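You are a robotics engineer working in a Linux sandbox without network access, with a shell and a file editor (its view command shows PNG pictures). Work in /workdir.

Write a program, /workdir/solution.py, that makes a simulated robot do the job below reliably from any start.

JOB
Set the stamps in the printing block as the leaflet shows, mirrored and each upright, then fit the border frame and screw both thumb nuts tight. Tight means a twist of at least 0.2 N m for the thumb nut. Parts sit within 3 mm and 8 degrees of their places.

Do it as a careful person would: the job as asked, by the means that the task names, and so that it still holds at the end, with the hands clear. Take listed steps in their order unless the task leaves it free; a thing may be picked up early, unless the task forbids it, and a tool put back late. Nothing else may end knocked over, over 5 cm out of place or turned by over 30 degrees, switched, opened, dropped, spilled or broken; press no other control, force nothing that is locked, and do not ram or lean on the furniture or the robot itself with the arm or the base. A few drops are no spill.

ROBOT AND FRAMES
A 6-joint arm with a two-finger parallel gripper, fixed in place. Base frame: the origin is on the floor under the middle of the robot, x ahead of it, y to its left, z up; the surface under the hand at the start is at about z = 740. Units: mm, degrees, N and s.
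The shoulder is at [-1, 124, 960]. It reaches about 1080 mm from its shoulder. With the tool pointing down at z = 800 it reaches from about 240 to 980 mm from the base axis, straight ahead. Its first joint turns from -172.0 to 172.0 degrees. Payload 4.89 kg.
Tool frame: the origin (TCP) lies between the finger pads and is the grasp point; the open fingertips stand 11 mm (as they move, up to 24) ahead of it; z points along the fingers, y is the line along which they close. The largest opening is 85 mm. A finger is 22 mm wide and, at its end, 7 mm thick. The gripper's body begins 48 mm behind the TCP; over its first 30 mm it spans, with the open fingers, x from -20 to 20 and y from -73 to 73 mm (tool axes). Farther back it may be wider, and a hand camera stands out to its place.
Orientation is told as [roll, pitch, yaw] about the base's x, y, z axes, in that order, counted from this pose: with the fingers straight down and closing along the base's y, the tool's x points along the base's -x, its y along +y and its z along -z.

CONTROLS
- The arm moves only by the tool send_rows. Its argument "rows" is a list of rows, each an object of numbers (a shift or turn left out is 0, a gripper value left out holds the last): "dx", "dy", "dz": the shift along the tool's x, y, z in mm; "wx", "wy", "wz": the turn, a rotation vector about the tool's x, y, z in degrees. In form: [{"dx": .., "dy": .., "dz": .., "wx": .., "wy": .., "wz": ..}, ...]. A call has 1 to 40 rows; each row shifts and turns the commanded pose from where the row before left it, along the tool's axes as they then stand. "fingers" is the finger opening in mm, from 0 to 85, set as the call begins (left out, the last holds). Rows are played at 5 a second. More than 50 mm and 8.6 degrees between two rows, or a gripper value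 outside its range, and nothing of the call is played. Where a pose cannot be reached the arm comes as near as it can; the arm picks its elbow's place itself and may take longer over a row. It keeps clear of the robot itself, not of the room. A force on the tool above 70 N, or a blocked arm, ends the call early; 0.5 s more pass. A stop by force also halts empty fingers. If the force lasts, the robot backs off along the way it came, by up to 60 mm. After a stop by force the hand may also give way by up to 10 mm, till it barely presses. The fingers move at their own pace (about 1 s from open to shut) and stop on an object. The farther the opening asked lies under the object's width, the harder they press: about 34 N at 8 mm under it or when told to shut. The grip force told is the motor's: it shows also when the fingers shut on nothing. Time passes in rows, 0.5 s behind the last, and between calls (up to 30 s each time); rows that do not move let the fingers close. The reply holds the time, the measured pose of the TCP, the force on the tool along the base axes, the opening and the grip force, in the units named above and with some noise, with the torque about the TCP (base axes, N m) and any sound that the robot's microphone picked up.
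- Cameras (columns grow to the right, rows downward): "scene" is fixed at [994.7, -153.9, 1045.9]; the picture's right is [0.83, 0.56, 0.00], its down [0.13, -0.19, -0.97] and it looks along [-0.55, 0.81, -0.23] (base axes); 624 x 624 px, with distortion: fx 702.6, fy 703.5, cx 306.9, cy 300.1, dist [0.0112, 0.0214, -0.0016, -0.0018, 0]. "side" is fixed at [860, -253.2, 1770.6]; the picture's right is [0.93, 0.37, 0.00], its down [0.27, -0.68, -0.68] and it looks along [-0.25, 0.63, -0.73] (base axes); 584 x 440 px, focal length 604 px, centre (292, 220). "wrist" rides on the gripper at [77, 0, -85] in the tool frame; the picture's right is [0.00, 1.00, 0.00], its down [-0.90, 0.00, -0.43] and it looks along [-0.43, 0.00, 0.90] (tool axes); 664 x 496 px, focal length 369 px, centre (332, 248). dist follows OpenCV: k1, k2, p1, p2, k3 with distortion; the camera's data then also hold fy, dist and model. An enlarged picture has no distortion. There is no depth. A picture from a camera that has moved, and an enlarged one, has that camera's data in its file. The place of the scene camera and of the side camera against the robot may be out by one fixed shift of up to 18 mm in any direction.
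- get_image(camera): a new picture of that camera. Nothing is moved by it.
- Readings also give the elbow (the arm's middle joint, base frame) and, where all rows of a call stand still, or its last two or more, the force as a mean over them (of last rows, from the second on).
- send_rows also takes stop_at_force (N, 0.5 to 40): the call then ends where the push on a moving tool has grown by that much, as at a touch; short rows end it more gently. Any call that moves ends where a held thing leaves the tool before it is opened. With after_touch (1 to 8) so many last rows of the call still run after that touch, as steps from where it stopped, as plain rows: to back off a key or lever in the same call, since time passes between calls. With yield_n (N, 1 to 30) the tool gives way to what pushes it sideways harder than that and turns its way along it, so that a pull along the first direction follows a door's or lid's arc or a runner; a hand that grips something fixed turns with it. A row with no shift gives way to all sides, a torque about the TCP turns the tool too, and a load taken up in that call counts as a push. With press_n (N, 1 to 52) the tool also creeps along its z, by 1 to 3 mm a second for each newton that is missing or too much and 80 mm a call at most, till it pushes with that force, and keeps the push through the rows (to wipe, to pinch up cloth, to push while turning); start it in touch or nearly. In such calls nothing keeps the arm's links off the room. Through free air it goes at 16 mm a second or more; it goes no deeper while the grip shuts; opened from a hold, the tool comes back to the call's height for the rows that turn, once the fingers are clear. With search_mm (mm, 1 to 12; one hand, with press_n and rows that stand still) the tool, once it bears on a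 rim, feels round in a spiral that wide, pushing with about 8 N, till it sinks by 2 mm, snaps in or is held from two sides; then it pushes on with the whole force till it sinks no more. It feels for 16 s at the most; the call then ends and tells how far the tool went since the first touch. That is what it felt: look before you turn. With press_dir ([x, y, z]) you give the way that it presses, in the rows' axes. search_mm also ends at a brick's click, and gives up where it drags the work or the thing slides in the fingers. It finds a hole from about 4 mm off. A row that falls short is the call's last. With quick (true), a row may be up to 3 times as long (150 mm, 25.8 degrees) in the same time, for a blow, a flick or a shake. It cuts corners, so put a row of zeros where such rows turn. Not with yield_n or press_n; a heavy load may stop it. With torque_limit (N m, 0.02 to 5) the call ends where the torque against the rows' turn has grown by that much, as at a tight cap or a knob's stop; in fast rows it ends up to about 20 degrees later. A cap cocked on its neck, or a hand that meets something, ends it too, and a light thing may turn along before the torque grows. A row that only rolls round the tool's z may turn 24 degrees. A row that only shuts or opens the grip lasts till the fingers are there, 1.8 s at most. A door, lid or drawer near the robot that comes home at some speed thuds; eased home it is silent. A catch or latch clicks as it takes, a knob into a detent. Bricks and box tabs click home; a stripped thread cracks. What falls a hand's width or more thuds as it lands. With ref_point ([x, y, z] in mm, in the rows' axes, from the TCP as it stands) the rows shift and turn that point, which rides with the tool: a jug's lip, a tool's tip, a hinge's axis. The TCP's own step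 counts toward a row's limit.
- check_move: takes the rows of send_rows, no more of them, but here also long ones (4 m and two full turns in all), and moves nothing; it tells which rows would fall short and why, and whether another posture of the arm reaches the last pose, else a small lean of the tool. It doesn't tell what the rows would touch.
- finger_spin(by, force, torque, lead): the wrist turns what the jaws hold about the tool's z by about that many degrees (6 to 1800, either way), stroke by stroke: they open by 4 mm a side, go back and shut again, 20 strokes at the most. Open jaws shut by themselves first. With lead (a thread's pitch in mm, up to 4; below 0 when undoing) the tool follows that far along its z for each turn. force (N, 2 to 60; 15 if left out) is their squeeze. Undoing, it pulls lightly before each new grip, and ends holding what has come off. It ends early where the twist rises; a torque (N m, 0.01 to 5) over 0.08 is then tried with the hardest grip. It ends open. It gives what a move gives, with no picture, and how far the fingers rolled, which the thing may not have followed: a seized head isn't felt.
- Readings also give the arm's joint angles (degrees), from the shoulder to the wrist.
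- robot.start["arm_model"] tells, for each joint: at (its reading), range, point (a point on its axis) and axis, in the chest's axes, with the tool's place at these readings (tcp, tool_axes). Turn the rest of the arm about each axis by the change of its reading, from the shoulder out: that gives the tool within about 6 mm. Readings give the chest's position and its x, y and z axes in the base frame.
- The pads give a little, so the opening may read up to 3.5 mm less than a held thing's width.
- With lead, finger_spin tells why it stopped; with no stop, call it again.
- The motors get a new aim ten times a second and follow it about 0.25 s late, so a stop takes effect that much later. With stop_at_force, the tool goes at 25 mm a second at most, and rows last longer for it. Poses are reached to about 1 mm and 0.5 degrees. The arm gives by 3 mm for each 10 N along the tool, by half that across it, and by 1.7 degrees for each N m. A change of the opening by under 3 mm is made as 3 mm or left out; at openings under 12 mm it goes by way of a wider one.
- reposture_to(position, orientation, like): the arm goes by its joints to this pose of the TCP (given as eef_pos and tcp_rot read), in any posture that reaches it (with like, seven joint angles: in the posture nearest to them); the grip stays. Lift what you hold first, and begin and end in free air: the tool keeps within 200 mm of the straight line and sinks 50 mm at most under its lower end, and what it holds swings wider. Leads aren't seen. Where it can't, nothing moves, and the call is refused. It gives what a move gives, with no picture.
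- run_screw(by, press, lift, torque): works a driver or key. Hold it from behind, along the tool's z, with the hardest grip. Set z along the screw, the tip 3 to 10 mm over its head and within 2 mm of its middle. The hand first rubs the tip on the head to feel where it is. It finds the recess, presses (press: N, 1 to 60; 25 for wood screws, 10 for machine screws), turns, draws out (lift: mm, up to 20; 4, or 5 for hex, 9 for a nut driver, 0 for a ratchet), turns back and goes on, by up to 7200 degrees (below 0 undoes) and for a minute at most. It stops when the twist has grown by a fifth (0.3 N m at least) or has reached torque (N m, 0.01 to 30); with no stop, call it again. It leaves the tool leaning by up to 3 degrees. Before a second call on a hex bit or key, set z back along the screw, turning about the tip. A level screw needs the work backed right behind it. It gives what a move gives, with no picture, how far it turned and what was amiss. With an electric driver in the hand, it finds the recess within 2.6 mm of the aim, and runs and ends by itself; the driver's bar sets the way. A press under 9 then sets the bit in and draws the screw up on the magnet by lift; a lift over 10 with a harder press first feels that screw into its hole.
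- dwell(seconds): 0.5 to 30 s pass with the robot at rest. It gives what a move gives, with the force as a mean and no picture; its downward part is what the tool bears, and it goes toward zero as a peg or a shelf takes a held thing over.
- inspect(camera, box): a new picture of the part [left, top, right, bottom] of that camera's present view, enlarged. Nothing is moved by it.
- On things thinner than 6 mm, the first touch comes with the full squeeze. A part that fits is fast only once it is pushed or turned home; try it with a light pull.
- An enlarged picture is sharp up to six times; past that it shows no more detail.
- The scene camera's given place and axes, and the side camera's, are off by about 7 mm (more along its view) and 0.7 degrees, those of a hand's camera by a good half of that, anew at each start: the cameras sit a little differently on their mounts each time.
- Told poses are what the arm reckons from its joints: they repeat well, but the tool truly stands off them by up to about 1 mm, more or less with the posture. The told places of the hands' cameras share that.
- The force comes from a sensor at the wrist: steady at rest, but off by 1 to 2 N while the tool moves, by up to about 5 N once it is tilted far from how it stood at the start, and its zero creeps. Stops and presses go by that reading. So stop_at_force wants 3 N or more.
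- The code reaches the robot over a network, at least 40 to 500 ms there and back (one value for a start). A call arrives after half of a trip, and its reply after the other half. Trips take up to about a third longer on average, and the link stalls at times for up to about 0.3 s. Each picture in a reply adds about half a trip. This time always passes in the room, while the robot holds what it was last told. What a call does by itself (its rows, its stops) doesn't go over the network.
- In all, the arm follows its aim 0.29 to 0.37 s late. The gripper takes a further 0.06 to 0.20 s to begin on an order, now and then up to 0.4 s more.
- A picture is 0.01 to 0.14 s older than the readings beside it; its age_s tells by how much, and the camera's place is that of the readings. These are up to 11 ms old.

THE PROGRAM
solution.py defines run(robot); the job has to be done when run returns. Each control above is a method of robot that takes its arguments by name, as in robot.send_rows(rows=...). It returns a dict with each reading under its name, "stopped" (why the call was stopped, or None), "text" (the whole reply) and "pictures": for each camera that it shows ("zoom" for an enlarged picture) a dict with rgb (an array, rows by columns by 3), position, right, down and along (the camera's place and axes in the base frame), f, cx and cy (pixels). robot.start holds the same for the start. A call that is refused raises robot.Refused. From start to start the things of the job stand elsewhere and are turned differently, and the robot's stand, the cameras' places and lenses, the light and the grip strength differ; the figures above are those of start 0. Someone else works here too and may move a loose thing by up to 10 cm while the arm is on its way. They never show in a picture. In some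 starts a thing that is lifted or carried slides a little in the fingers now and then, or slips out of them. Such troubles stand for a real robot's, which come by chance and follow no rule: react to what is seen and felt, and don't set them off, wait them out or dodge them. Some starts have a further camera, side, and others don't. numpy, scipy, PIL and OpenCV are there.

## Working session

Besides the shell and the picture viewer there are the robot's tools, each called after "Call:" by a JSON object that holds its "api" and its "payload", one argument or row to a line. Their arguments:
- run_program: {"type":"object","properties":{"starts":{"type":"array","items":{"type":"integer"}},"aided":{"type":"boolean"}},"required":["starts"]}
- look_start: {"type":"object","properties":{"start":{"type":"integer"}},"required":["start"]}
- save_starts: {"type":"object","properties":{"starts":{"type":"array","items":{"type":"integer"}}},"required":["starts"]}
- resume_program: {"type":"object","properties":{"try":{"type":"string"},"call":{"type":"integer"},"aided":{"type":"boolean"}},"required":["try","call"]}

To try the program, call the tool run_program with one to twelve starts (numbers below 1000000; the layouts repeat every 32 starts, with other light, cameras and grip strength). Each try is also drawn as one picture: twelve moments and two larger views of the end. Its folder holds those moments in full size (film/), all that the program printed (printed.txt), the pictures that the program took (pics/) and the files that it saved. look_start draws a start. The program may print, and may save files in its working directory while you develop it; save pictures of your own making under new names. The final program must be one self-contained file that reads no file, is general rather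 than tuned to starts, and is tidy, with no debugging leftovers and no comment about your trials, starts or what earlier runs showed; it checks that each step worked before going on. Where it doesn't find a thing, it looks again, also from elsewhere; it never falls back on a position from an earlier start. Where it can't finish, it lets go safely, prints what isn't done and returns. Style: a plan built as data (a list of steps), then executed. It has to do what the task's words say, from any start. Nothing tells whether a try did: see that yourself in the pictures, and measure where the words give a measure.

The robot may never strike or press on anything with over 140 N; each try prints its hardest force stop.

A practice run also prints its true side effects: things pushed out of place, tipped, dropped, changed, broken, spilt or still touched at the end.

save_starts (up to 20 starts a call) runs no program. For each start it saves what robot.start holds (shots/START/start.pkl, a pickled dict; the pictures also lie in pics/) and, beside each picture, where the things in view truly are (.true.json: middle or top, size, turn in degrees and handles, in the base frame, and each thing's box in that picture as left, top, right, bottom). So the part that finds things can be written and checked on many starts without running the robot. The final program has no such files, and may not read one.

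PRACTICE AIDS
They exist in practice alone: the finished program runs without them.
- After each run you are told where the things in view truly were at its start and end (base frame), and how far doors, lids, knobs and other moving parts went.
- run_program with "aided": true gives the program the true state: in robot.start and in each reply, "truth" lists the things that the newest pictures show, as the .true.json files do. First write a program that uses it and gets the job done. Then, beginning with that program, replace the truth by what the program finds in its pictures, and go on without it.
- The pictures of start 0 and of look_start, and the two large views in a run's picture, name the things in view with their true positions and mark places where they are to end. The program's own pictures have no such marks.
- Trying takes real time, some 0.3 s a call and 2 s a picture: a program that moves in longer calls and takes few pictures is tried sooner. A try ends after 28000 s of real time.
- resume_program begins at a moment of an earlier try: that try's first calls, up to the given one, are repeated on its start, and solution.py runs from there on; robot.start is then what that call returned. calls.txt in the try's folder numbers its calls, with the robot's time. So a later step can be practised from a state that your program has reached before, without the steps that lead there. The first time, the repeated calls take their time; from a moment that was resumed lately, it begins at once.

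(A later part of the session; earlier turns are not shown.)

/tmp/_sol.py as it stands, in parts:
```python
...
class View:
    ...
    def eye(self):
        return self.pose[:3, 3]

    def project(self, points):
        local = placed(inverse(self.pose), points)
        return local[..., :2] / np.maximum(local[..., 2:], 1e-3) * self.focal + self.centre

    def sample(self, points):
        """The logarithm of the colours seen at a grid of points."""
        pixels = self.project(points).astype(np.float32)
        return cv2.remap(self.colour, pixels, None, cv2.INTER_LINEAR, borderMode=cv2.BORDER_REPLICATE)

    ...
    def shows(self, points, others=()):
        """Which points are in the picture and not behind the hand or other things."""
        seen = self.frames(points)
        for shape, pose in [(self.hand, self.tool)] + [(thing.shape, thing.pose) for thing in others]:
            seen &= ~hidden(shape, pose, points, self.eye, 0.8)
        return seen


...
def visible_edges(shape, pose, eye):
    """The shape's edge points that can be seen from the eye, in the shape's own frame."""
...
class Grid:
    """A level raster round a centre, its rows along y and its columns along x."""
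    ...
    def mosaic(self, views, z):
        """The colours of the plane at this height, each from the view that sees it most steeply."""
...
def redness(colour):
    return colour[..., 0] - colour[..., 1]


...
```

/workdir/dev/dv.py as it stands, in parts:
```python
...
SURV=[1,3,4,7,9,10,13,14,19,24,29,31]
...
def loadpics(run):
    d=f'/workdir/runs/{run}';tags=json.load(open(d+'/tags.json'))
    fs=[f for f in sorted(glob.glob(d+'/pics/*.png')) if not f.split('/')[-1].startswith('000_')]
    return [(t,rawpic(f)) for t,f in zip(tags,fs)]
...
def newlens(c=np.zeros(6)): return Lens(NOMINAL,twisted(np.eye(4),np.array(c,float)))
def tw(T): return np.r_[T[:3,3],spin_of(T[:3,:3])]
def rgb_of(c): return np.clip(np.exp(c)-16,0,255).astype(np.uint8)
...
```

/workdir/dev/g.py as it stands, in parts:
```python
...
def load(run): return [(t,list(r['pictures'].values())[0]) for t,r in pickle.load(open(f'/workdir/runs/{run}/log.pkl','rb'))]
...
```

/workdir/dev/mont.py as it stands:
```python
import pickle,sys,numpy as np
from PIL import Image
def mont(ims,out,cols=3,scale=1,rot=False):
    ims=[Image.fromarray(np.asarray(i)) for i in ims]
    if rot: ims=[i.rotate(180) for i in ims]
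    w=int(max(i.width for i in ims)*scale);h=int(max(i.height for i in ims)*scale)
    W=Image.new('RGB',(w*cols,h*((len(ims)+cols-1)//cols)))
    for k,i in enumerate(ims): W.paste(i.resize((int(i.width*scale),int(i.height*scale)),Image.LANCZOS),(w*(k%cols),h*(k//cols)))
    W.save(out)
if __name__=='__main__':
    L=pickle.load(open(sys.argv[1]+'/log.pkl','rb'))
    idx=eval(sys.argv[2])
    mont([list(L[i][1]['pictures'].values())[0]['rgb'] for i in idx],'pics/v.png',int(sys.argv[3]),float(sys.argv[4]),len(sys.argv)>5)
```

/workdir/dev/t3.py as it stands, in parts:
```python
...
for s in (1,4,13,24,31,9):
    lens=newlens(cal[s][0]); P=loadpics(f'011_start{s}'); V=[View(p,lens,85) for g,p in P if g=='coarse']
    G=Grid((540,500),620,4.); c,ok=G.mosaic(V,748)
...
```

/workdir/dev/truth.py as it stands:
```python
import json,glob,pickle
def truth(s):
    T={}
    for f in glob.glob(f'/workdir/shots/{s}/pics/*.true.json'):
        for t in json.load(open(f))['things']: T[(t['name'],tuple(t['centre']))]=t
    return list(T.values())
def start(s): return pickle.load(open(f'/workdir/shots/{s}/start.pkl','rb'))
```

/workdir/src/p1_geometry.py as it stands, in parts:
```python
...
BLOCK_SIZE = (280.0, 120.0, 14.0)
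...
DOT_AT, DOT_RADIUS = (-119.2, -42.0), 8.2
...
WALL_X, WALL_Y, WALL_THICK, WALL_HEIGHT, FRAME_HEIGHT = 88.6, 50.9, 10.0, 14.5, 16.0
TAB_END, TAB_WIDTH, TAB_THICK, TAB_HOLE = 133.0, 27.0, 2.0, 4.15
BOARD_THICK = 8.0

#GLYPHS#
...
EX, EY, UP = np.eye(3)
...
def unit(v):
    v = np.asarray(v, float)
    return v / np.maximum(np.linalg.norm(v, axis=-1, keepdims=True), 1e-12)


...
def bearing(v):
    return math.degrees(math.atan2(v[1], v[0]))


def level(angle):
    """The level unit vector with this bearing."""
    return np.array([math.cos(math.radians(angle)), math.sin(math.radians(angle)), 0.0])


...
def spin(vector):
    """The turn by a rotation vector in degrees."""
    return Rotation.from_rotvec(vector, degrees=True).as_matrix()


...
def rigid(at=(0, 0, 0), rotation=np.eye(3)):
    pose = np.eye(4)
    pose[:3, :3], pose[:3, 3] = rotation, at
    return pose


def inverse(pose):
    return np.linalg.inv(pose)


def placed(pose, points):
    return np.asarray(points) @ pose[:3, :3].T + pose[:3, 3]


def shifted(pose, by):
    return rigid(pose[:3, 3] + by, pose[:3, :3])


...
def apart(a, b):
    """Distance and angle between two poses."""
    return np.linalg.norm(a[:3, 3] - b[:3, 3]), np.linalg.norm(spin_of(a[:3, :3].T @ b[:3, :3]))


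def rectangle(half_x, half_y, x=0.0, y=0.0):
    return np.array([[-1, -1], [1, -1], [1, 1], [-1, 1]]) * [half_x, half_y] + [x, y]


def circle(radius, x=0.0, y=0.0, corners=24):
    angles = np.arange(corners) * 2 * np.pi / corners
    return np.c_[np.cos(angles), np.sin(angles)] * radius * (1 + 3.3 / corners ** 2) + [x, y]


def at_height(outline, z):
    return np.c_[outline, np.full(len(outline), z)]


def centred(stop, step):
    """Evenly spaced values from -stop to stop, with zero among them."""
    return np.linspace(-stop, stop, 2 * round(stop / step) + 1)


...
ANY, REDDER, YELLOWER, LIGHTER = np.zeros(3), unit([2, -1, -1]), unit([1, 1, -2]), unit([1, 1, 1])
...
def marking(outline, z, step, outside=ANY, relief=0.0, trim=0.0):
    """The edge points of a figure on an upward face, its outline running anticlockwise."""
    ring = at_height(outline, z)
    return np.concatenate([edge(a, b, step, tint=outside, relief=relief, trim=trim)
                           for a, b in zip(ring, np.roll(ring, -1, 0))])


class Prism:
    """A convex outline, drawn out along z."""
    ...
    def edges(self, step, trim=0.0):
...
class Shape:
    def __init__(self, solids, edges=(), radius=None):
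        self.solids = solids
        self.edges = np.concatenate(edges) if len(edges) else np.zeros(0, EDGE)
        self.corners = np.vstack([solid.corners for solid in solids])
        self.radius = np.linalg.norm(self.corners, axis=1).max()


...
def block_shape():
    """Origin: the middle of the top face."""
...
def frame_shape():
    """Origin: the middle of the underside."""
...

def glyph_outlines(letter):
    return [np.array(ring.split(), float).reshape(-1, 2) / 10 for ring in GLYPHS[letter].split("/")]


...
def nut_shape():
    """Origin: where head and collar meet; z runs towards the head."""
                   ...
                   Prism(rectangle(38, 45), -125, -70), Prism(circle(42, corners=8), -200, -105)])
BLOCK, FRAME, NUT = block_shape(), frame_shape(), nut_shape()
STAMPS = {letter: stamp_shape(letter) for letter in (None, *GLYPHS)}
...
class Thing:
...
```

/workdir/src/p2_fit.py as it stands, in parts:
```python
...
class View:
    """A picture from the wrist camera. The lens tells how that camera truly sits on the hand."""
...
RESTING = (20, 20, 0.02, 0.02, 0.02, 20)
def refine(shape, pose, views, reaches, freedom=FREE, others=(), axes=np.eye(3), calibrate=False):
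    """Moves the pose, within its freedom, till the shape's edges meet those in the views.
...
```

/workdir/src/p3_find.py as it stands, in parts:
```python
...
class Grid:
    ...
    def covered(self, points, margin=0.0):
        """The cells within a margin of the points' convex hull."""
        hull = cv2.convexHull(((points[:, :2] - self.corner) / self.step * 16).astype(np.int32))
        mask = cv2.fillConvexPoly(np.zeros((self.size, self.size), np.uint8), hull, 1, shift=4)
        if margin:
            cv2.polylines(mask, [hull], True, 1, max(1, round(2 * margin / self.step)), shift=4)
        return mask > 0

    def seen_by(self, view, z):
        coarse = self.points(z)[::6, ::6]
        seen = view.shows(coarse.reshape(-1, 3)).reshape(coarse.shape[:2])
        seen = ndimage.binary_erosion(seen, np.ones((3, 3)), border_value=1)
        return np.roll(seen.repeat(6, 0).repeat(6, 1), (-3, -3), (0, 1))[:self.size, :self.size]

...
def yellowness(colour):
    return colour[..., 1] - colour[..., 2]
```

View /workdir/pics/v.png

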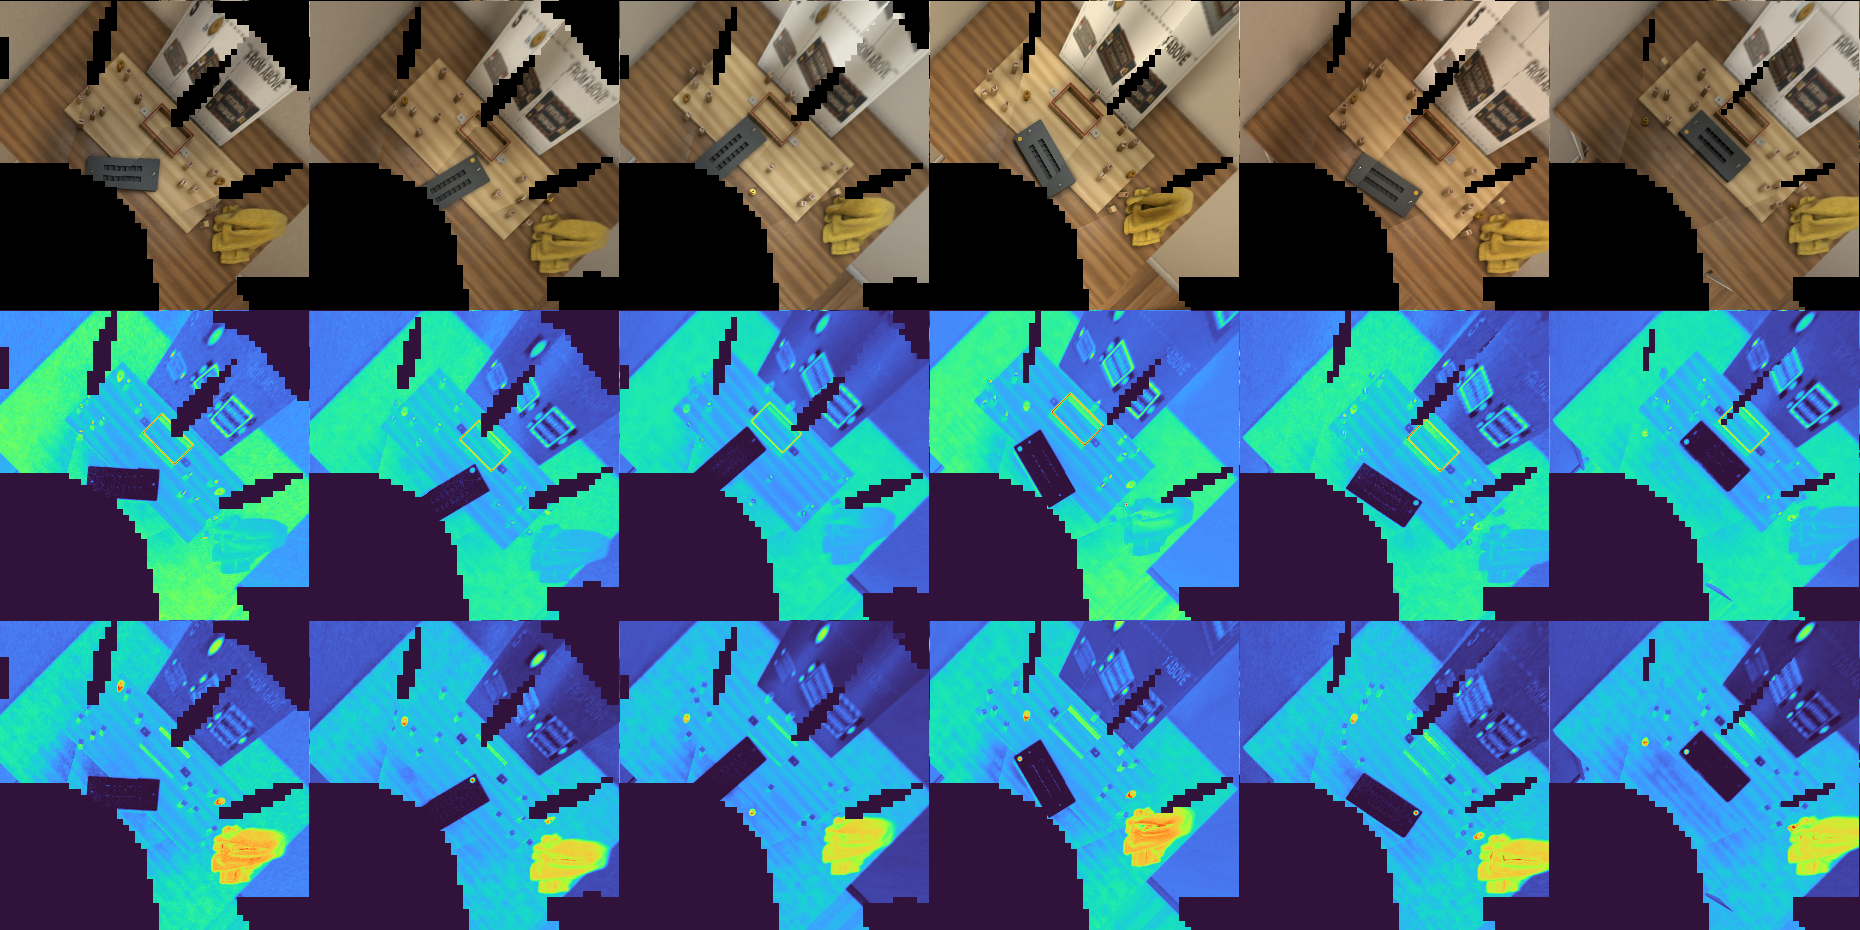

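```bash
cd /workdir; ls src dev
cd dev; cat > t4.py <<'E'
from dv import *
cal=pickle.load(open('cal.pkl','rb'))
U,Vv=level(45),level(135)
for s in SURV:
    lens=newlens(cal[s][0]); P=loadpics(f'011_start{s}'); V=[View(p,lens,85) for g,p in P if g in('coarse','fine')]
    fr=[t for t in truth(s) if 'frame' in t['name']][0]; c=np.array(fr['centre'],float)-U*95; c[2]=748
    pose=rigid(c,spin(UP*-45)); slab=Prism(rectangle(350,165),-8,0); e=slab.edges(10,10); sh=Shape([slab],[e[e['at'][:,2]==0]])
    pose,q=refine(sh,pose,V[:4],[30,20,12,8],RESTING)
    out=[]
    for hx,hy in ((350,165),):
        for side in (EX,-EX,EY,-EY):
            ee=e[(e['at'][:,2]==0)&(e['faces'][:,0]@side>.9)]; ee['tint']=REDDER
            p2,q2=refine(Shape([slab],[ee]),pose,V,[20,12,6,3,2],(20*abs(side[0])+.01,20*abs(side[1])+.01,.01,.01,.01,1),axes=pose[:3,:3])
            out.append(placed(inverse(pose),p2[:3,3])@side+abs(side@[hx,hy,0]))
    print(s,pose[:3,3],round(bearing(pose[:3,0]),1),np.array(out),np.array([out[0]+out[1],out[2]+out[3]]),placed(inverse(pose),np.array(fr['centre'],float)))
E
python3 t4.py; python3 - <<'E'
import sys; sys.path.insert(0,'/workdir/dev')
from truth import *
import numpy as np
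print([(s,t['yaw'],t['tilt'],int(t['foot_top_z'][0])) for s in range(32) for t in truth(s) if 'frame' in t['name'] and (t['yaw']!=-45 or t['tilt'] or t['foot_top_z'][0]!=748)])
print(sorted({t['name'] for s in range(32) for t in truth(s)}))
E
```

```text
dev:
cal.pkl
cal005.npy
dv.py
g.py
geo1.py
geo2.py
lib0.py
lib1.py
mont.py
t1.py
t2.py
t3.py
truth.py

src:
p1_geometry.py
p2_fit.py
p3_find.py
1 [507.61 517.01 748.02] -45.4 [349.34 349.47 157.29 164.74] [698.81 322.03] [-1.09 97.16  7.59]
3 [498.59 454.33 748.  ] -45.1 [348.77 350.35 155.57 153.41] [699.11 308.98] [-1.76 98.35  7.91]
4 [529.99 488.92 748.03] -45.0 [350.47 349.6  160.99 162.67] [700.07 323.66] [  0.64 101.2    7.73]
7 [523.09 443.66 748.09] -45.7 [347.27 343.57 146.66 154.51] [690.84 301.17] [ 0.69 91.44  7.5 ]
9 [623.28 580.83 748.02] -42.5 [350.45 349.   180.89 148.99] [699.44 329.88] [ 2.75 70.59  7.91]
10 [495.52 524.47 748.  ] -44.6 [349.54 349.43 159.2  166.93] [698.97 326.13] [  1.33 100.42   7.99]
13 [459.79 559.77 748.02] -45.0 [349.51 349.64 160.32 152.93] [699.15 313.26] [  0.69 101.44   7.8 ]
14 [434.07 540.81 747.99] -39.8 [354.53 344.53 161.98 165.02] [699.06 327.01] [12.91 81.26  8.1 ]
19 [528.42 697.78 748.01] -44.9 [350.32 349.86 165.98 164.75] [700.18 330.73] [-0.37 55.01  7.96]
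24 [428.87 598.3  748.  ] -45.4 [349.3  348.55 154.01 171.09] [697.85 325.1 ] [-1.08 95.33  8.  ]
29 [631.5  590.03 748.  ] -45.1 [350.84 349.16 168.72 161.89] [699.99 330.61] [ 0.28 58.32  8.01]
31 [612.22 497.13 748.05] -45.0 [349.61 350.35 149.06 146.04] [699.96 295.1 ] [-1.43 87.44  7.91]
[(0, 133.0, 0, 748), (2, 151.0, 0, 748), (6, -40.0, 0, 748), (7, 138.0, 0, 748), (22, -48.0, 0, 748), (28, -48.0, 0, 748)]
['border frame', 'flower stamp', 'letter a stamp', 'letter d stamp', 'letter e stamp', 'letter i stamp', 'letter n stamp', 'letter o stamp', 'letter r stamp', 'letter t stamp', 'letter u stamp', 'letter v stamp', 'letter y stamp', 'printing block']
```

```bash
cd /workdir/dev; cat > t4.py <<'E'
from dv import *
cal=pickle.load(open('cal.pkl','rb'))
U,Vv=level(45),level(135)
ims=[];prof=[]
for s in SURV:
    lens=newlens(cal[s][0]); P=loadpics(f'011_start{s}'); V=[View(p,lens,85) for g,p in P if g in('coarse','fine')]
    fr=[t for t in truth(s) if 'frame' in t['name']][0]; c=np.array(fr['centre'],float)-U*60
    G=Grid((0,0),600,2.); T=rigid([c[0],c[1],0],spin(UP*-45)); G.points=lambda z,G=G,T=T:placed(T,np.dstack([G.xy,np.full(G.xy.shape[:2],z)]))
    col,ok=G.mosaic(V,748)
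    r=redness(col); 
    cols=np.r_[130:190,410:470]; p=np.median(np.diff(ndimage.gaussian_filter1d(r[:,cols],1,axis=0),axis=0),1)
    near=p[150:300].argmin()+150.5; far=p[330:420].argmax()+330.5
    print(s,(near-300)*2,(far-300)*2,(far-near)*2)
    if s in(1,7,9,19,24,31): ims.append(rgb_of(col)[::-1][70:500])
mont(ims,'../pics/v.png',3,1)
E
python3 t4.py
```

```text
1 -159.0 171.0 330.0
3 -159.0 171.0 330.0
4 -159.0 171.0 330.0
7 -163.0 165.0 328.0
9 -159.0 171.0 330.0
10 -161.0 169.0 330.0
13 -161.0 169.0 330.0
14 -159.0 169.0 328.0
19 -159.0 171.0 330.0
24 -159.0 169.0 328.0
29 -159.0 171.0 330.0
31 -159.0 171.0 330.0
```

View /workdir/pics/v.png

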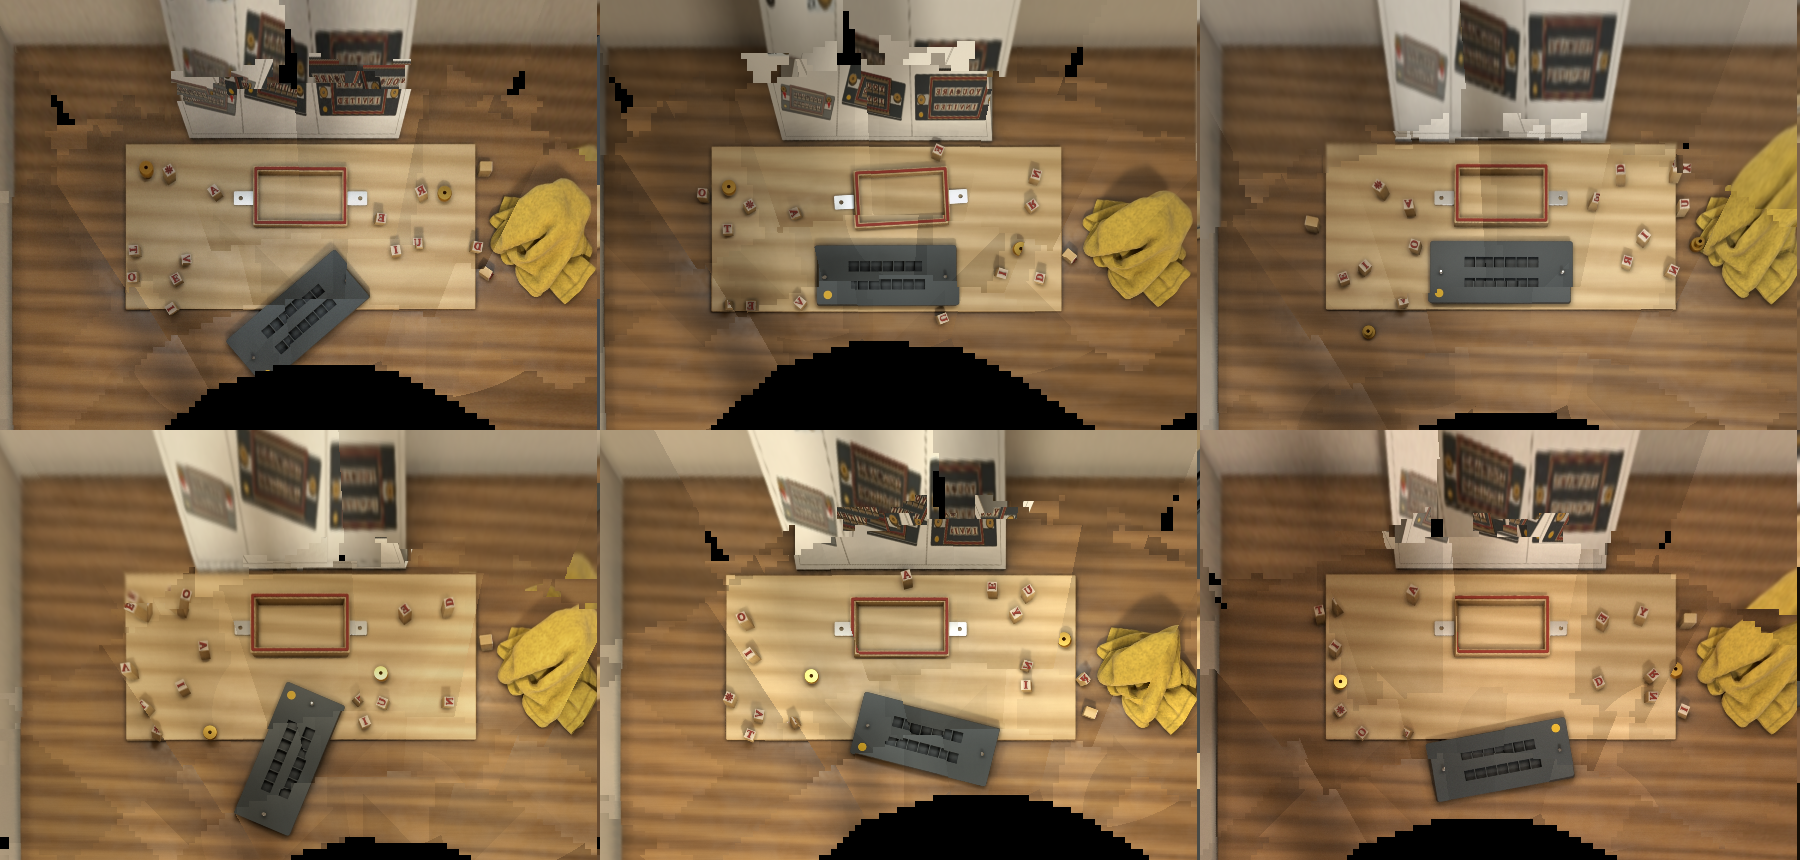

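```bash
cd /workdir/src; python3 - <<'E'
s=open('p1_geometry.py').read()
s=s.replace("BOARD_THICK = 8.0\n","BOARD_SIZE = (700.0, 330.0, 8.0)\nTABLE_HEIGHT = 740.0\n")
s=s.replace('''def glyph_outlines''','''def board_shape():
    """Origin: the middle of the top face."""
    outline = rectangle(BOARD_SIZE[0] / 2, BOARD_SIZE[1] / 2)
    return Shape([Prism(outline, -BOARD_SIZE[2], 0)], [marking(outline, 0, 8, REDDER, BOARD_SIZE[2], 10)])


def glyph_outlines''')
s=s.replace("BLOCK, FRAME, NUT = block_shape(), frame_shape(), nut_shape()","BLOCK, BOARD, FRAME, NUT = block_shape(), board_shape(), frame_shape(), nut_shape()")
s=s.replace("def __init__(self, solids, edges=(), radius=None):","def __init__(self, solids, edges=()):")
open('p1_geometry.py','w').write(s)
E
cat >> p3_find.py <<'E'
def best_matches(grid, feature, outline, rim, count=1):
    """Where a figure is strongest in the feature against the rim round it: (x, y, bearing) each."""
    patch = Grid((0, 0), grid.step * math.ceil((np.linalg.norm(outline, axis=1).max() + rim) / grid.step), grid.step)
    bearings, responses = np.arange(0, 180, 3), []
    for angle in bearings:
        corners = at_height(outline, 0) @ spin(UP * angle).T
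        inside = patch.covered(corners)
        if rim < 10:
            inside = patch.covered(corners, 3) & ~ndimage.binary_erosion(inside)
        around = ndimage.binary_dilation(inside, iterations=round(rim / grid.step)) & ~inside
        kernel = (inside / inside.sum() - around / around.sum()).astype(np.float32)
        responses.append(cv2.filter2D(feature.astype(np.float32), -1, kernel, borderType=cv2.BORDER_CONSTANT))
    strength, which, found = np.max(responses, 0), np.argmax(responses, 0), []
    for _ in range(count):
        cell = np.unravel_index(strength.argmax(), strength.shape)
        found.append((*grid.xy[cell], bearings[which[cell]]))
        strength[np.linalg.norm(grid.xy - grid.xy[cell], axis=2) < 80] = -np.inf
    return found


def facing_views(views, point, count):
    """The views that show a point in most detail."""
    def detail(view):
        ray = view.eye - point
        return view.focal * ray[2] / (ray @ ray)
    return sorted((v for v in views if v.shows(point[None])[0]), key=detail, reverse=True)[:count]


def dot_contrast(pose, views):
    """How much yellower the place of the block's dot is than the opposite corner."""
    contrasts = []
    for sign in (1, -1):
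        spots = placed(pose, at_height(sign * circle(DOT_RADIUS / 3, *DOT_AT), 0))
        seen = [yellowness(view.sample(spots[None])).mean() for view in facing_views(views, spots.mean(0), 3)]
        contrasts.append(np.median(seen) if seen else 0.3)
    return contrasts[0] - contrasts[1]


def find_block(views, centre, half, others=(), calibrate=False):
    """The block's pose and how well it fits."""
    z = TABLE_HEIGHT + BOARD_SIZE[2] + BLOCK_SIZE[2]
    grid = Grid(centre, half, 4.0)
    colour, seen = grid.mosaic(views, z)
    greyness = np.clip((0.35 - redness(colour) - yellowness(colour)) / 0.2, -1, 1) * seen
    lens, best = views[0].lens, (None, 0.0, views[0].lens.error)
    for x, y, angle in best_matches(grid, greyness, rectangle(BLOCK_SIZE[0] / 2, BLOCK_SIZE[1] / 2), 25, 3):
        pose, lens_error = rigid((x, y, z), spin(UP * angle)), lens.error
        loose = (15, 15, 4, 3, 3, 5)
        pose, _ = refine(BLOCK, pose, views, (12, 10, 8, 6, 4, 3), loose, others, calibrate=calibrate)
        if dot_contrast(pose, views) < 0:
            pose = pose @ rigid(rotation=spin(UP * 180))
        pose, share = refine(BLOCK, pose, views, (3, 2, 1.2, 0.8), loose, others, calibrate=calibrate)
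        if share > best[1]:
            best = pose, share, lens.error
        lens.error = lens_error
    lens.error = best[2]
    return best[:2]


def find_board(views, grid, grey, others):
    """The pose of the pale board that the work lies on, its y pointing away from the robot."""
    z = TABLE_HEIGHT + BOARD_SIZE[2]
    colour, seen = grid.mosaic(views, z)
    red, yellow = redness(colour - grey), yellowness(colour - grey)
    wood = seen & (red > 0.14) & (yellow > 0.15) & (yellow < 0.55)
    paleness = np.clip(np.mean(np.percentile(red[wood], (20, 80))) - red, -0.06, 0.06) * wood
    x, y, angle = best_matches(grid, paleness, rectangle(BOARD_SIZE[0] / 2, BOARD_SIZE[1] / 2), 40)[0]
    pose = rigid((x, y, z), spin(UP * (angle if level(angle + 90)[:2] @ (x, y) > 0 else angle + 180)))
    pose, _ = refine(BOARD, pose, views, (20, 14, 10, 6), RESTING, others)
    return refine(BOARD, pose, views, (4, 3), (9, 9, 0.3, 0.001, 0.001, 2), others)


def find_frame(views, grid, allowed, z):
    """The frame's pose and how well it fits; z is the height that it lies at."""
    colour, seen = grid.mosaic(views, z + FRAME_HEIGHT)
    red = np.where(seen & allowed, redness(colour) - yellowness(colour) / 2, 0.1)
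    fits = []
    for x, y, angle in best_matches(grid, red, rectangle(WALL_X, WALL_Y), 8, 2):
        pose = rigid((x, y, z), spin(UP * angle))
        fits.append(refine(FRAME, pose, views, (8, 6, 4, 3, 2, 1.2), (9, 9, 6, 3, 3, 4)))
    return max(fits, key=lambda fit: fit[1])


def find_cloth(views, grid, grey, z):
    """The cells that the yellow cloth covers: those that no view sees bare."""
    points, yellow, bare = grid.points(z), np.zeros(grid.xy.shape[:2]), np.zeros(grid.xy.shape[:2])
    for view in views:
        seen, is_yellow = grid.seen_by(view, z), yellowness(view.sample(points) - grey) > 0.55
        is_yellow = ndimage.binary_fill_holes(is_yellow & seen)
        yellow += is_yellow
        bare += seen & ~is_yellow
    size = round(36 / grid.step)
    disc = cv2.getStructuringElement(cv2.MORPH_ELLIPSE, (size, size))
    cloth = ndimage.binary_fill_holes((yellow > 0) & (bare <= yellow / 4))
    return cv2.morphologyEx(cloth.astype(np.uint8), cv2.MORPH_OPEN, disc) > 0


def busy_spots(views, grid, allowed, known, z):
    """Places with edges that the known things don't explain, the plainest cases first."""
    points, maps = grid.points(z), []
    for view in views:
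        seen = grid.seen_by(view, z) & (unit(view.eye - points)[..., 2] > 0.6)
        colour = cv2.GaussianBlur(view.sample(points), (0, 0), 0.7)
        edges = np.linalg.norm(np.concatenate(np.gradient(colour, axis=(0, 1)), 2), axis=2)
        counted = seen & allowed
        for thing in known:
            for solid in thing.shape.solids:
                rays = placed(thing.pose, solid.corners) - view.eye
                shadow = view.eye + rays * (z - view.eye[2]) / rays[:, 2:]
                behind = grid.covered(shadow, 3)
                if thing.kind == "board":
                    behind &= ~ndimage.binary_erosion(behind, iterations=round(10 / grid.step))
                counted &= ~behind
        busy = cv2.GaussianBlur((np.clip(edges / 0.06 - 0.4, 0, 1) * counted).astype(np.float32), (0, 0), 7 / grid.step)
        maps.append(np.where(ndimage.minimum_filter(seen, round(16 / grid.step)), busy, np.inf))
    maps = np.sort(maps, 0)
    count = np.isfinite(maps).sum(0)
    busy = np.where(count > 0, np.take_along_axis(maps, (count // 3)[None], 0)[0], 0)
    peaks = (busy == ndimage.maximum_filter(busy, round(20 / grid.step))) & (busy > 0.05)
    return points[peaks][np.argsort(-busy[peaks])]


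class EdgeMap:
    """How strongly edges of each of eight directions run through the part of a view round a point."""
    GRAIN = 0.75

    def __init__(self, view, centre, half):
        self.view, self.size = view, round(2 * half / self.GRAIN)
        self.zoom = np.linalg.norm(view.eye - centre) / view.focal / self.GRAIN
        self.corner = view.project(centre) * self.zoom - self.size / 2
        smooth = cv2.GaussianBlur(view.colour, (0, 0), 0.5 / self.zoom)
        patch = cv2.warpAffine(smooth, np.c_[np.eye(2) * self.zoom, -self.corner], (self.size,) * 2,
                               borderMode=cv2.BORDER_REPLICATE)
        down, right = np.gradient(patch, axis=(0, 1))
        change = np.array([np.linalg.norm(down * math.cos(a) - right * math.sin(a), axis=2)
                           for a in np.arange(8) * np.pi / 8])
        across = np.maximum(change - np.roll(change, 4, 0), 0)
        self.strength = ndimage.gaussian_filter(across / (across + 0.03), (0, 0.8, 0.8)).astype(np.float32)

    def support(self, shape, pose, shifts):
        """The mean edge strength along the shape's edges, for each shift of the pose."""
        points = visible_edges(shape, pose, self.view.eye)
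        at = placed(pose, points["at"])
        pixels = self.view.project(at)
        runs = self.view.project(at + points["along"] @ pose[:3, :3].T) - pixels
        direction = np.rint(np.arctan2(runs[:, 1], runs[:, 0]) * 8 / np.pi).astype(int) % 8
        moves = self.view.project(pose[:3, 3] + shifts) - self.view.project(pose[:3, 3])
        cells = ((pixels * self.zoom - self.corner + 0.5).astype(np.float32)
                 + (moves * self.zoom).astype(np.float32)[:, None]).astype(np.int32).clip(0, self.size - 1)
        return self.strength[direction, cells[..., 1], cells[..., 0]].mean(1)


def attitudes(kind, askew):
    """Groups of turns in which a loose part may rest: flat on a face, or leaning in any way."""
    def turns(tilts, bearings, rolls=(0,)):
        return [Rotation.from_euler("ZYZ", angles, degrees=True).as_matrix()
                for angles in itertools.product(bearings, tilts, rolls)]
    if kind == "nut" and askew:
        return [turns([tilt], range(0, 360, 20)) for tilt in (18, 36, 54, 72, 108, 126, 144, 162)]
    if kind == "nut":
        return [turns([0], [0]), turns([180], [0]), turns([90], range(0, 360, 12))]
    if askew:
        return [turns([tilt], range(0, 360, step), range(0, 90, 15))
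                for tilt, step in ((16, 45), (34, 30), (54, 20), (72, 18), (90, 18))]
    return [turns([0], range(0, 90, 6)), turns([90], range(0, 180, 6))]


def search_part(kind, views, centre, reach, floors, others, askew):
    """The best fit of a stamp's body or a nut near the centre, resting on one of the floors."""
    shape = NUT if kind == "nut" else STAMPS[None]
    maps = [EdgeMap(view, centre, reach + 35) for view in views]
    steps = centred(reach, 2.0 if askew else 1.5)
    heights = np.arange(min(floors), max(floors) + 5, 3) if askew else floors
    shifts = np.array(list(itertools.product(steps, steps, heights)))
    shifts[:, 2] -= min(floors)
    fits = []
    for group in attitudes(kind, askew):
        guesses = []
        for rotation in group:
            pose = rigid((*centre[:2], min(floors) - (shape.corners @ rotation[2]).min()), rotation)
            support = sum(edge_map.support(shape, pose, shifts) for edge_map in maps)
            guesses.append((support.max(), shifted(pose, shifts[support.argmax()])))
        for _, pose in sorted(guesses, key=lambda guess: -guess[0])[:2]:
            fits.append(refine(shape, pose, views, (2.5, 2, 1.5, 1), part_freedom(kind, askew), others, pose[:3, :3]))
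    return max(fits, key=lambda fit: fit[1])


def part_freedom(kind, askew):
    tilt = 10 if askew else 3
    return 3, 3, 3, tilt, tilt, 0.01 if kind == "nut" else tilt


E
cd ../dev; cat > t5.py <<'E'
from dv import *
cal=pickle.load(open('cal.pkl','rb')); ims=[]; keep={}
for s in SURV:
    t0=time.time();lens=newlens(); P=loadpics(f'011_start{s}'); W=lambda *g:[View(p,lens,85) for t,p in P if t in g]
    C=W('coarse'); b0,q0=find_block(C,(500,450),600)
    b,q=find_block(W('cal','calz'),b0[:3,3],260,calibrate=True)
    block=Thing('block',BLOCK,b)
    v=facing_views(W('cal'),b[:3,3],1)[0]; grey=np.median(v.sample(placed(b,at_height(rectangle(95,45),0))[None])[0],0)
    G=Grid(b[:3,3],700,4.); board,qb=find_board(C+W('cal'),G,grey,[block])
    F=W('fine'); G=Grid(board[:3,3],480,2.); loc=placed(inverse(board),G.points(748))
    allowed=(abs(loc[...,0])<460)&(loc[...,1]>-300)&(loc[...,1]<np.where(abs(loc[...,0])<240,168,230))
    fr,qf=find_frame(F,G,allowed,748); cloth=find_cloth(C+F,G,grey,742)
    G1=Grid(board[:3,3],480,1.); up=lambda m:m.repeat(2,0).repeat(2,1)
    known=[block,Thing('board',BOARD,board),Thing('frame',FRAME,fr)]
    sp=busy_spots(F,G1,up(allowed&~ndimage.binary_dilation(cloth,iterations=2)),known,757)
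    T=np.array([t['centre'] for t in truth(s) if 'stamp' in t['name']]); d=np.linalg.norm(T[:,None,:2]-sp[:,:2],axis=2)
    print(s,'blk',np.round([q0,q,apart(b0,b)[0],*apart(b,cal[s][1])],2),'board',board[:3,3],round(bearing(board[:,0]),1),round(qb,2),'fr',fr[:3,3],round(qf,2),'spots',len(sp),len(T),d.min(1).max().round(1),d.argmin(1).max(),round(time.time()-t0))
    keep[s]=dict(lens=tw(lens.error),block=b,board=board,frame=fr,grey=grey,spots=sp,cloth=cloth)
    I=rgb_of(G.mosaic(F,752)[0]); I[cloth^ndimage.binary_erosion(cloth)]=(0,0,255)
    for k,p in enumerate(sp): cv2.circle(I,tuple(int(x) for x in G.cells(p)[::-1]),9,(0,255,0) if k<16 else (255,0,255),1)
    ims.append(I[::-1])
pickle.dump(keep,open('room.pkl','wb')); mont(ims,'../pics/v.png',4,1)
E
python3 t5.py
```

```text
1 blk [ 0.71  0.81 14.33  0.96  0.14] board [541.13 550.37 748.55] -45.2 0.42 fr [576.82 586.23 751.01] 0.83 spots 128 14 15.0 17 11
3 blk [0.63 0.78 3.98 0.03 0.03] board [530.99 487.35 748.33] -45.1 0.37 fr [567.91 524.88 749.15] 0.62 spots 118 14 16.4 13 11
4 blk [ 0.37  0.68 32.48  1.24  0.59] board [566.03 521.26 749.82] -45.8 0.43 fr [602.81 560.97 750.44] 0.57 spots 119 14 12.0 17 11
7 blk [ 0.51  0.86 10.99  0.05  0.01] board [529.22 486.07 748.04] -44.8 0.5 fr [588.71 506.46 749.04] 0.74 spots 96 14 14.0 15 11
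9 blk [0.57 0.86 6.12 0.07 0.02] board [636.68 592.94 748.73] -45.0 0.42 fr [674.04 630.91 749.43] 0.71 spots 87 14 16.6 27 10
10 blk [ 0.46  0.88 11.65  0.04  0.  ] board [527.93 556.67 747.81] -45.0 0.55 fr [566.06 594.76 749.93] 0.85 spots 96 14 13.1 16 11
13 blk [ 0.38  0.8  15.08  0.03  0.01] board [492.73 592.46 748.03] -45.0 0.36 fr [531.41 631.25 749.22] 0.6 spots 90 14 18.6 19 11
14 blk [ 0.53  0.82 16.4   0.02  0.  ] board [438.22 543.23 746.78] -39.8 0.05 fr [495.72 595.21 749.45] 0.66 spots 88 14 16.5 27 11
19 blk [0.53 0.8  8.46 0.01 0.  ] board [530.03 698.88 748.75] -44.8 0.42 fr [567.73 736.34 750.21] 0.68 spots 94 14 24.3 41 11
24 blk [0.77 0.88 4.01 0.03 0.  ] board [457.77 627.83 747.15] -45.0 0.56 fr [496.02 664.95 749.26] 0.89 spots 104 14 11.2 28 11
29 blk [0.64 0.83 7.27 0.02 0.  ] board [635.86 593.37 749.21] -45.0 0.42 fr [673.01 630.35 750.35] 0.7 spots 87 14 18.3 26 10
31 blk [0.71 0.85 1.84 0.01 0.01] board [635.58 521.39 748.87] -45.1 0.42 fr [673.76 559.76 749.71] 0.75 spots 110 14 15.6 24 11
```

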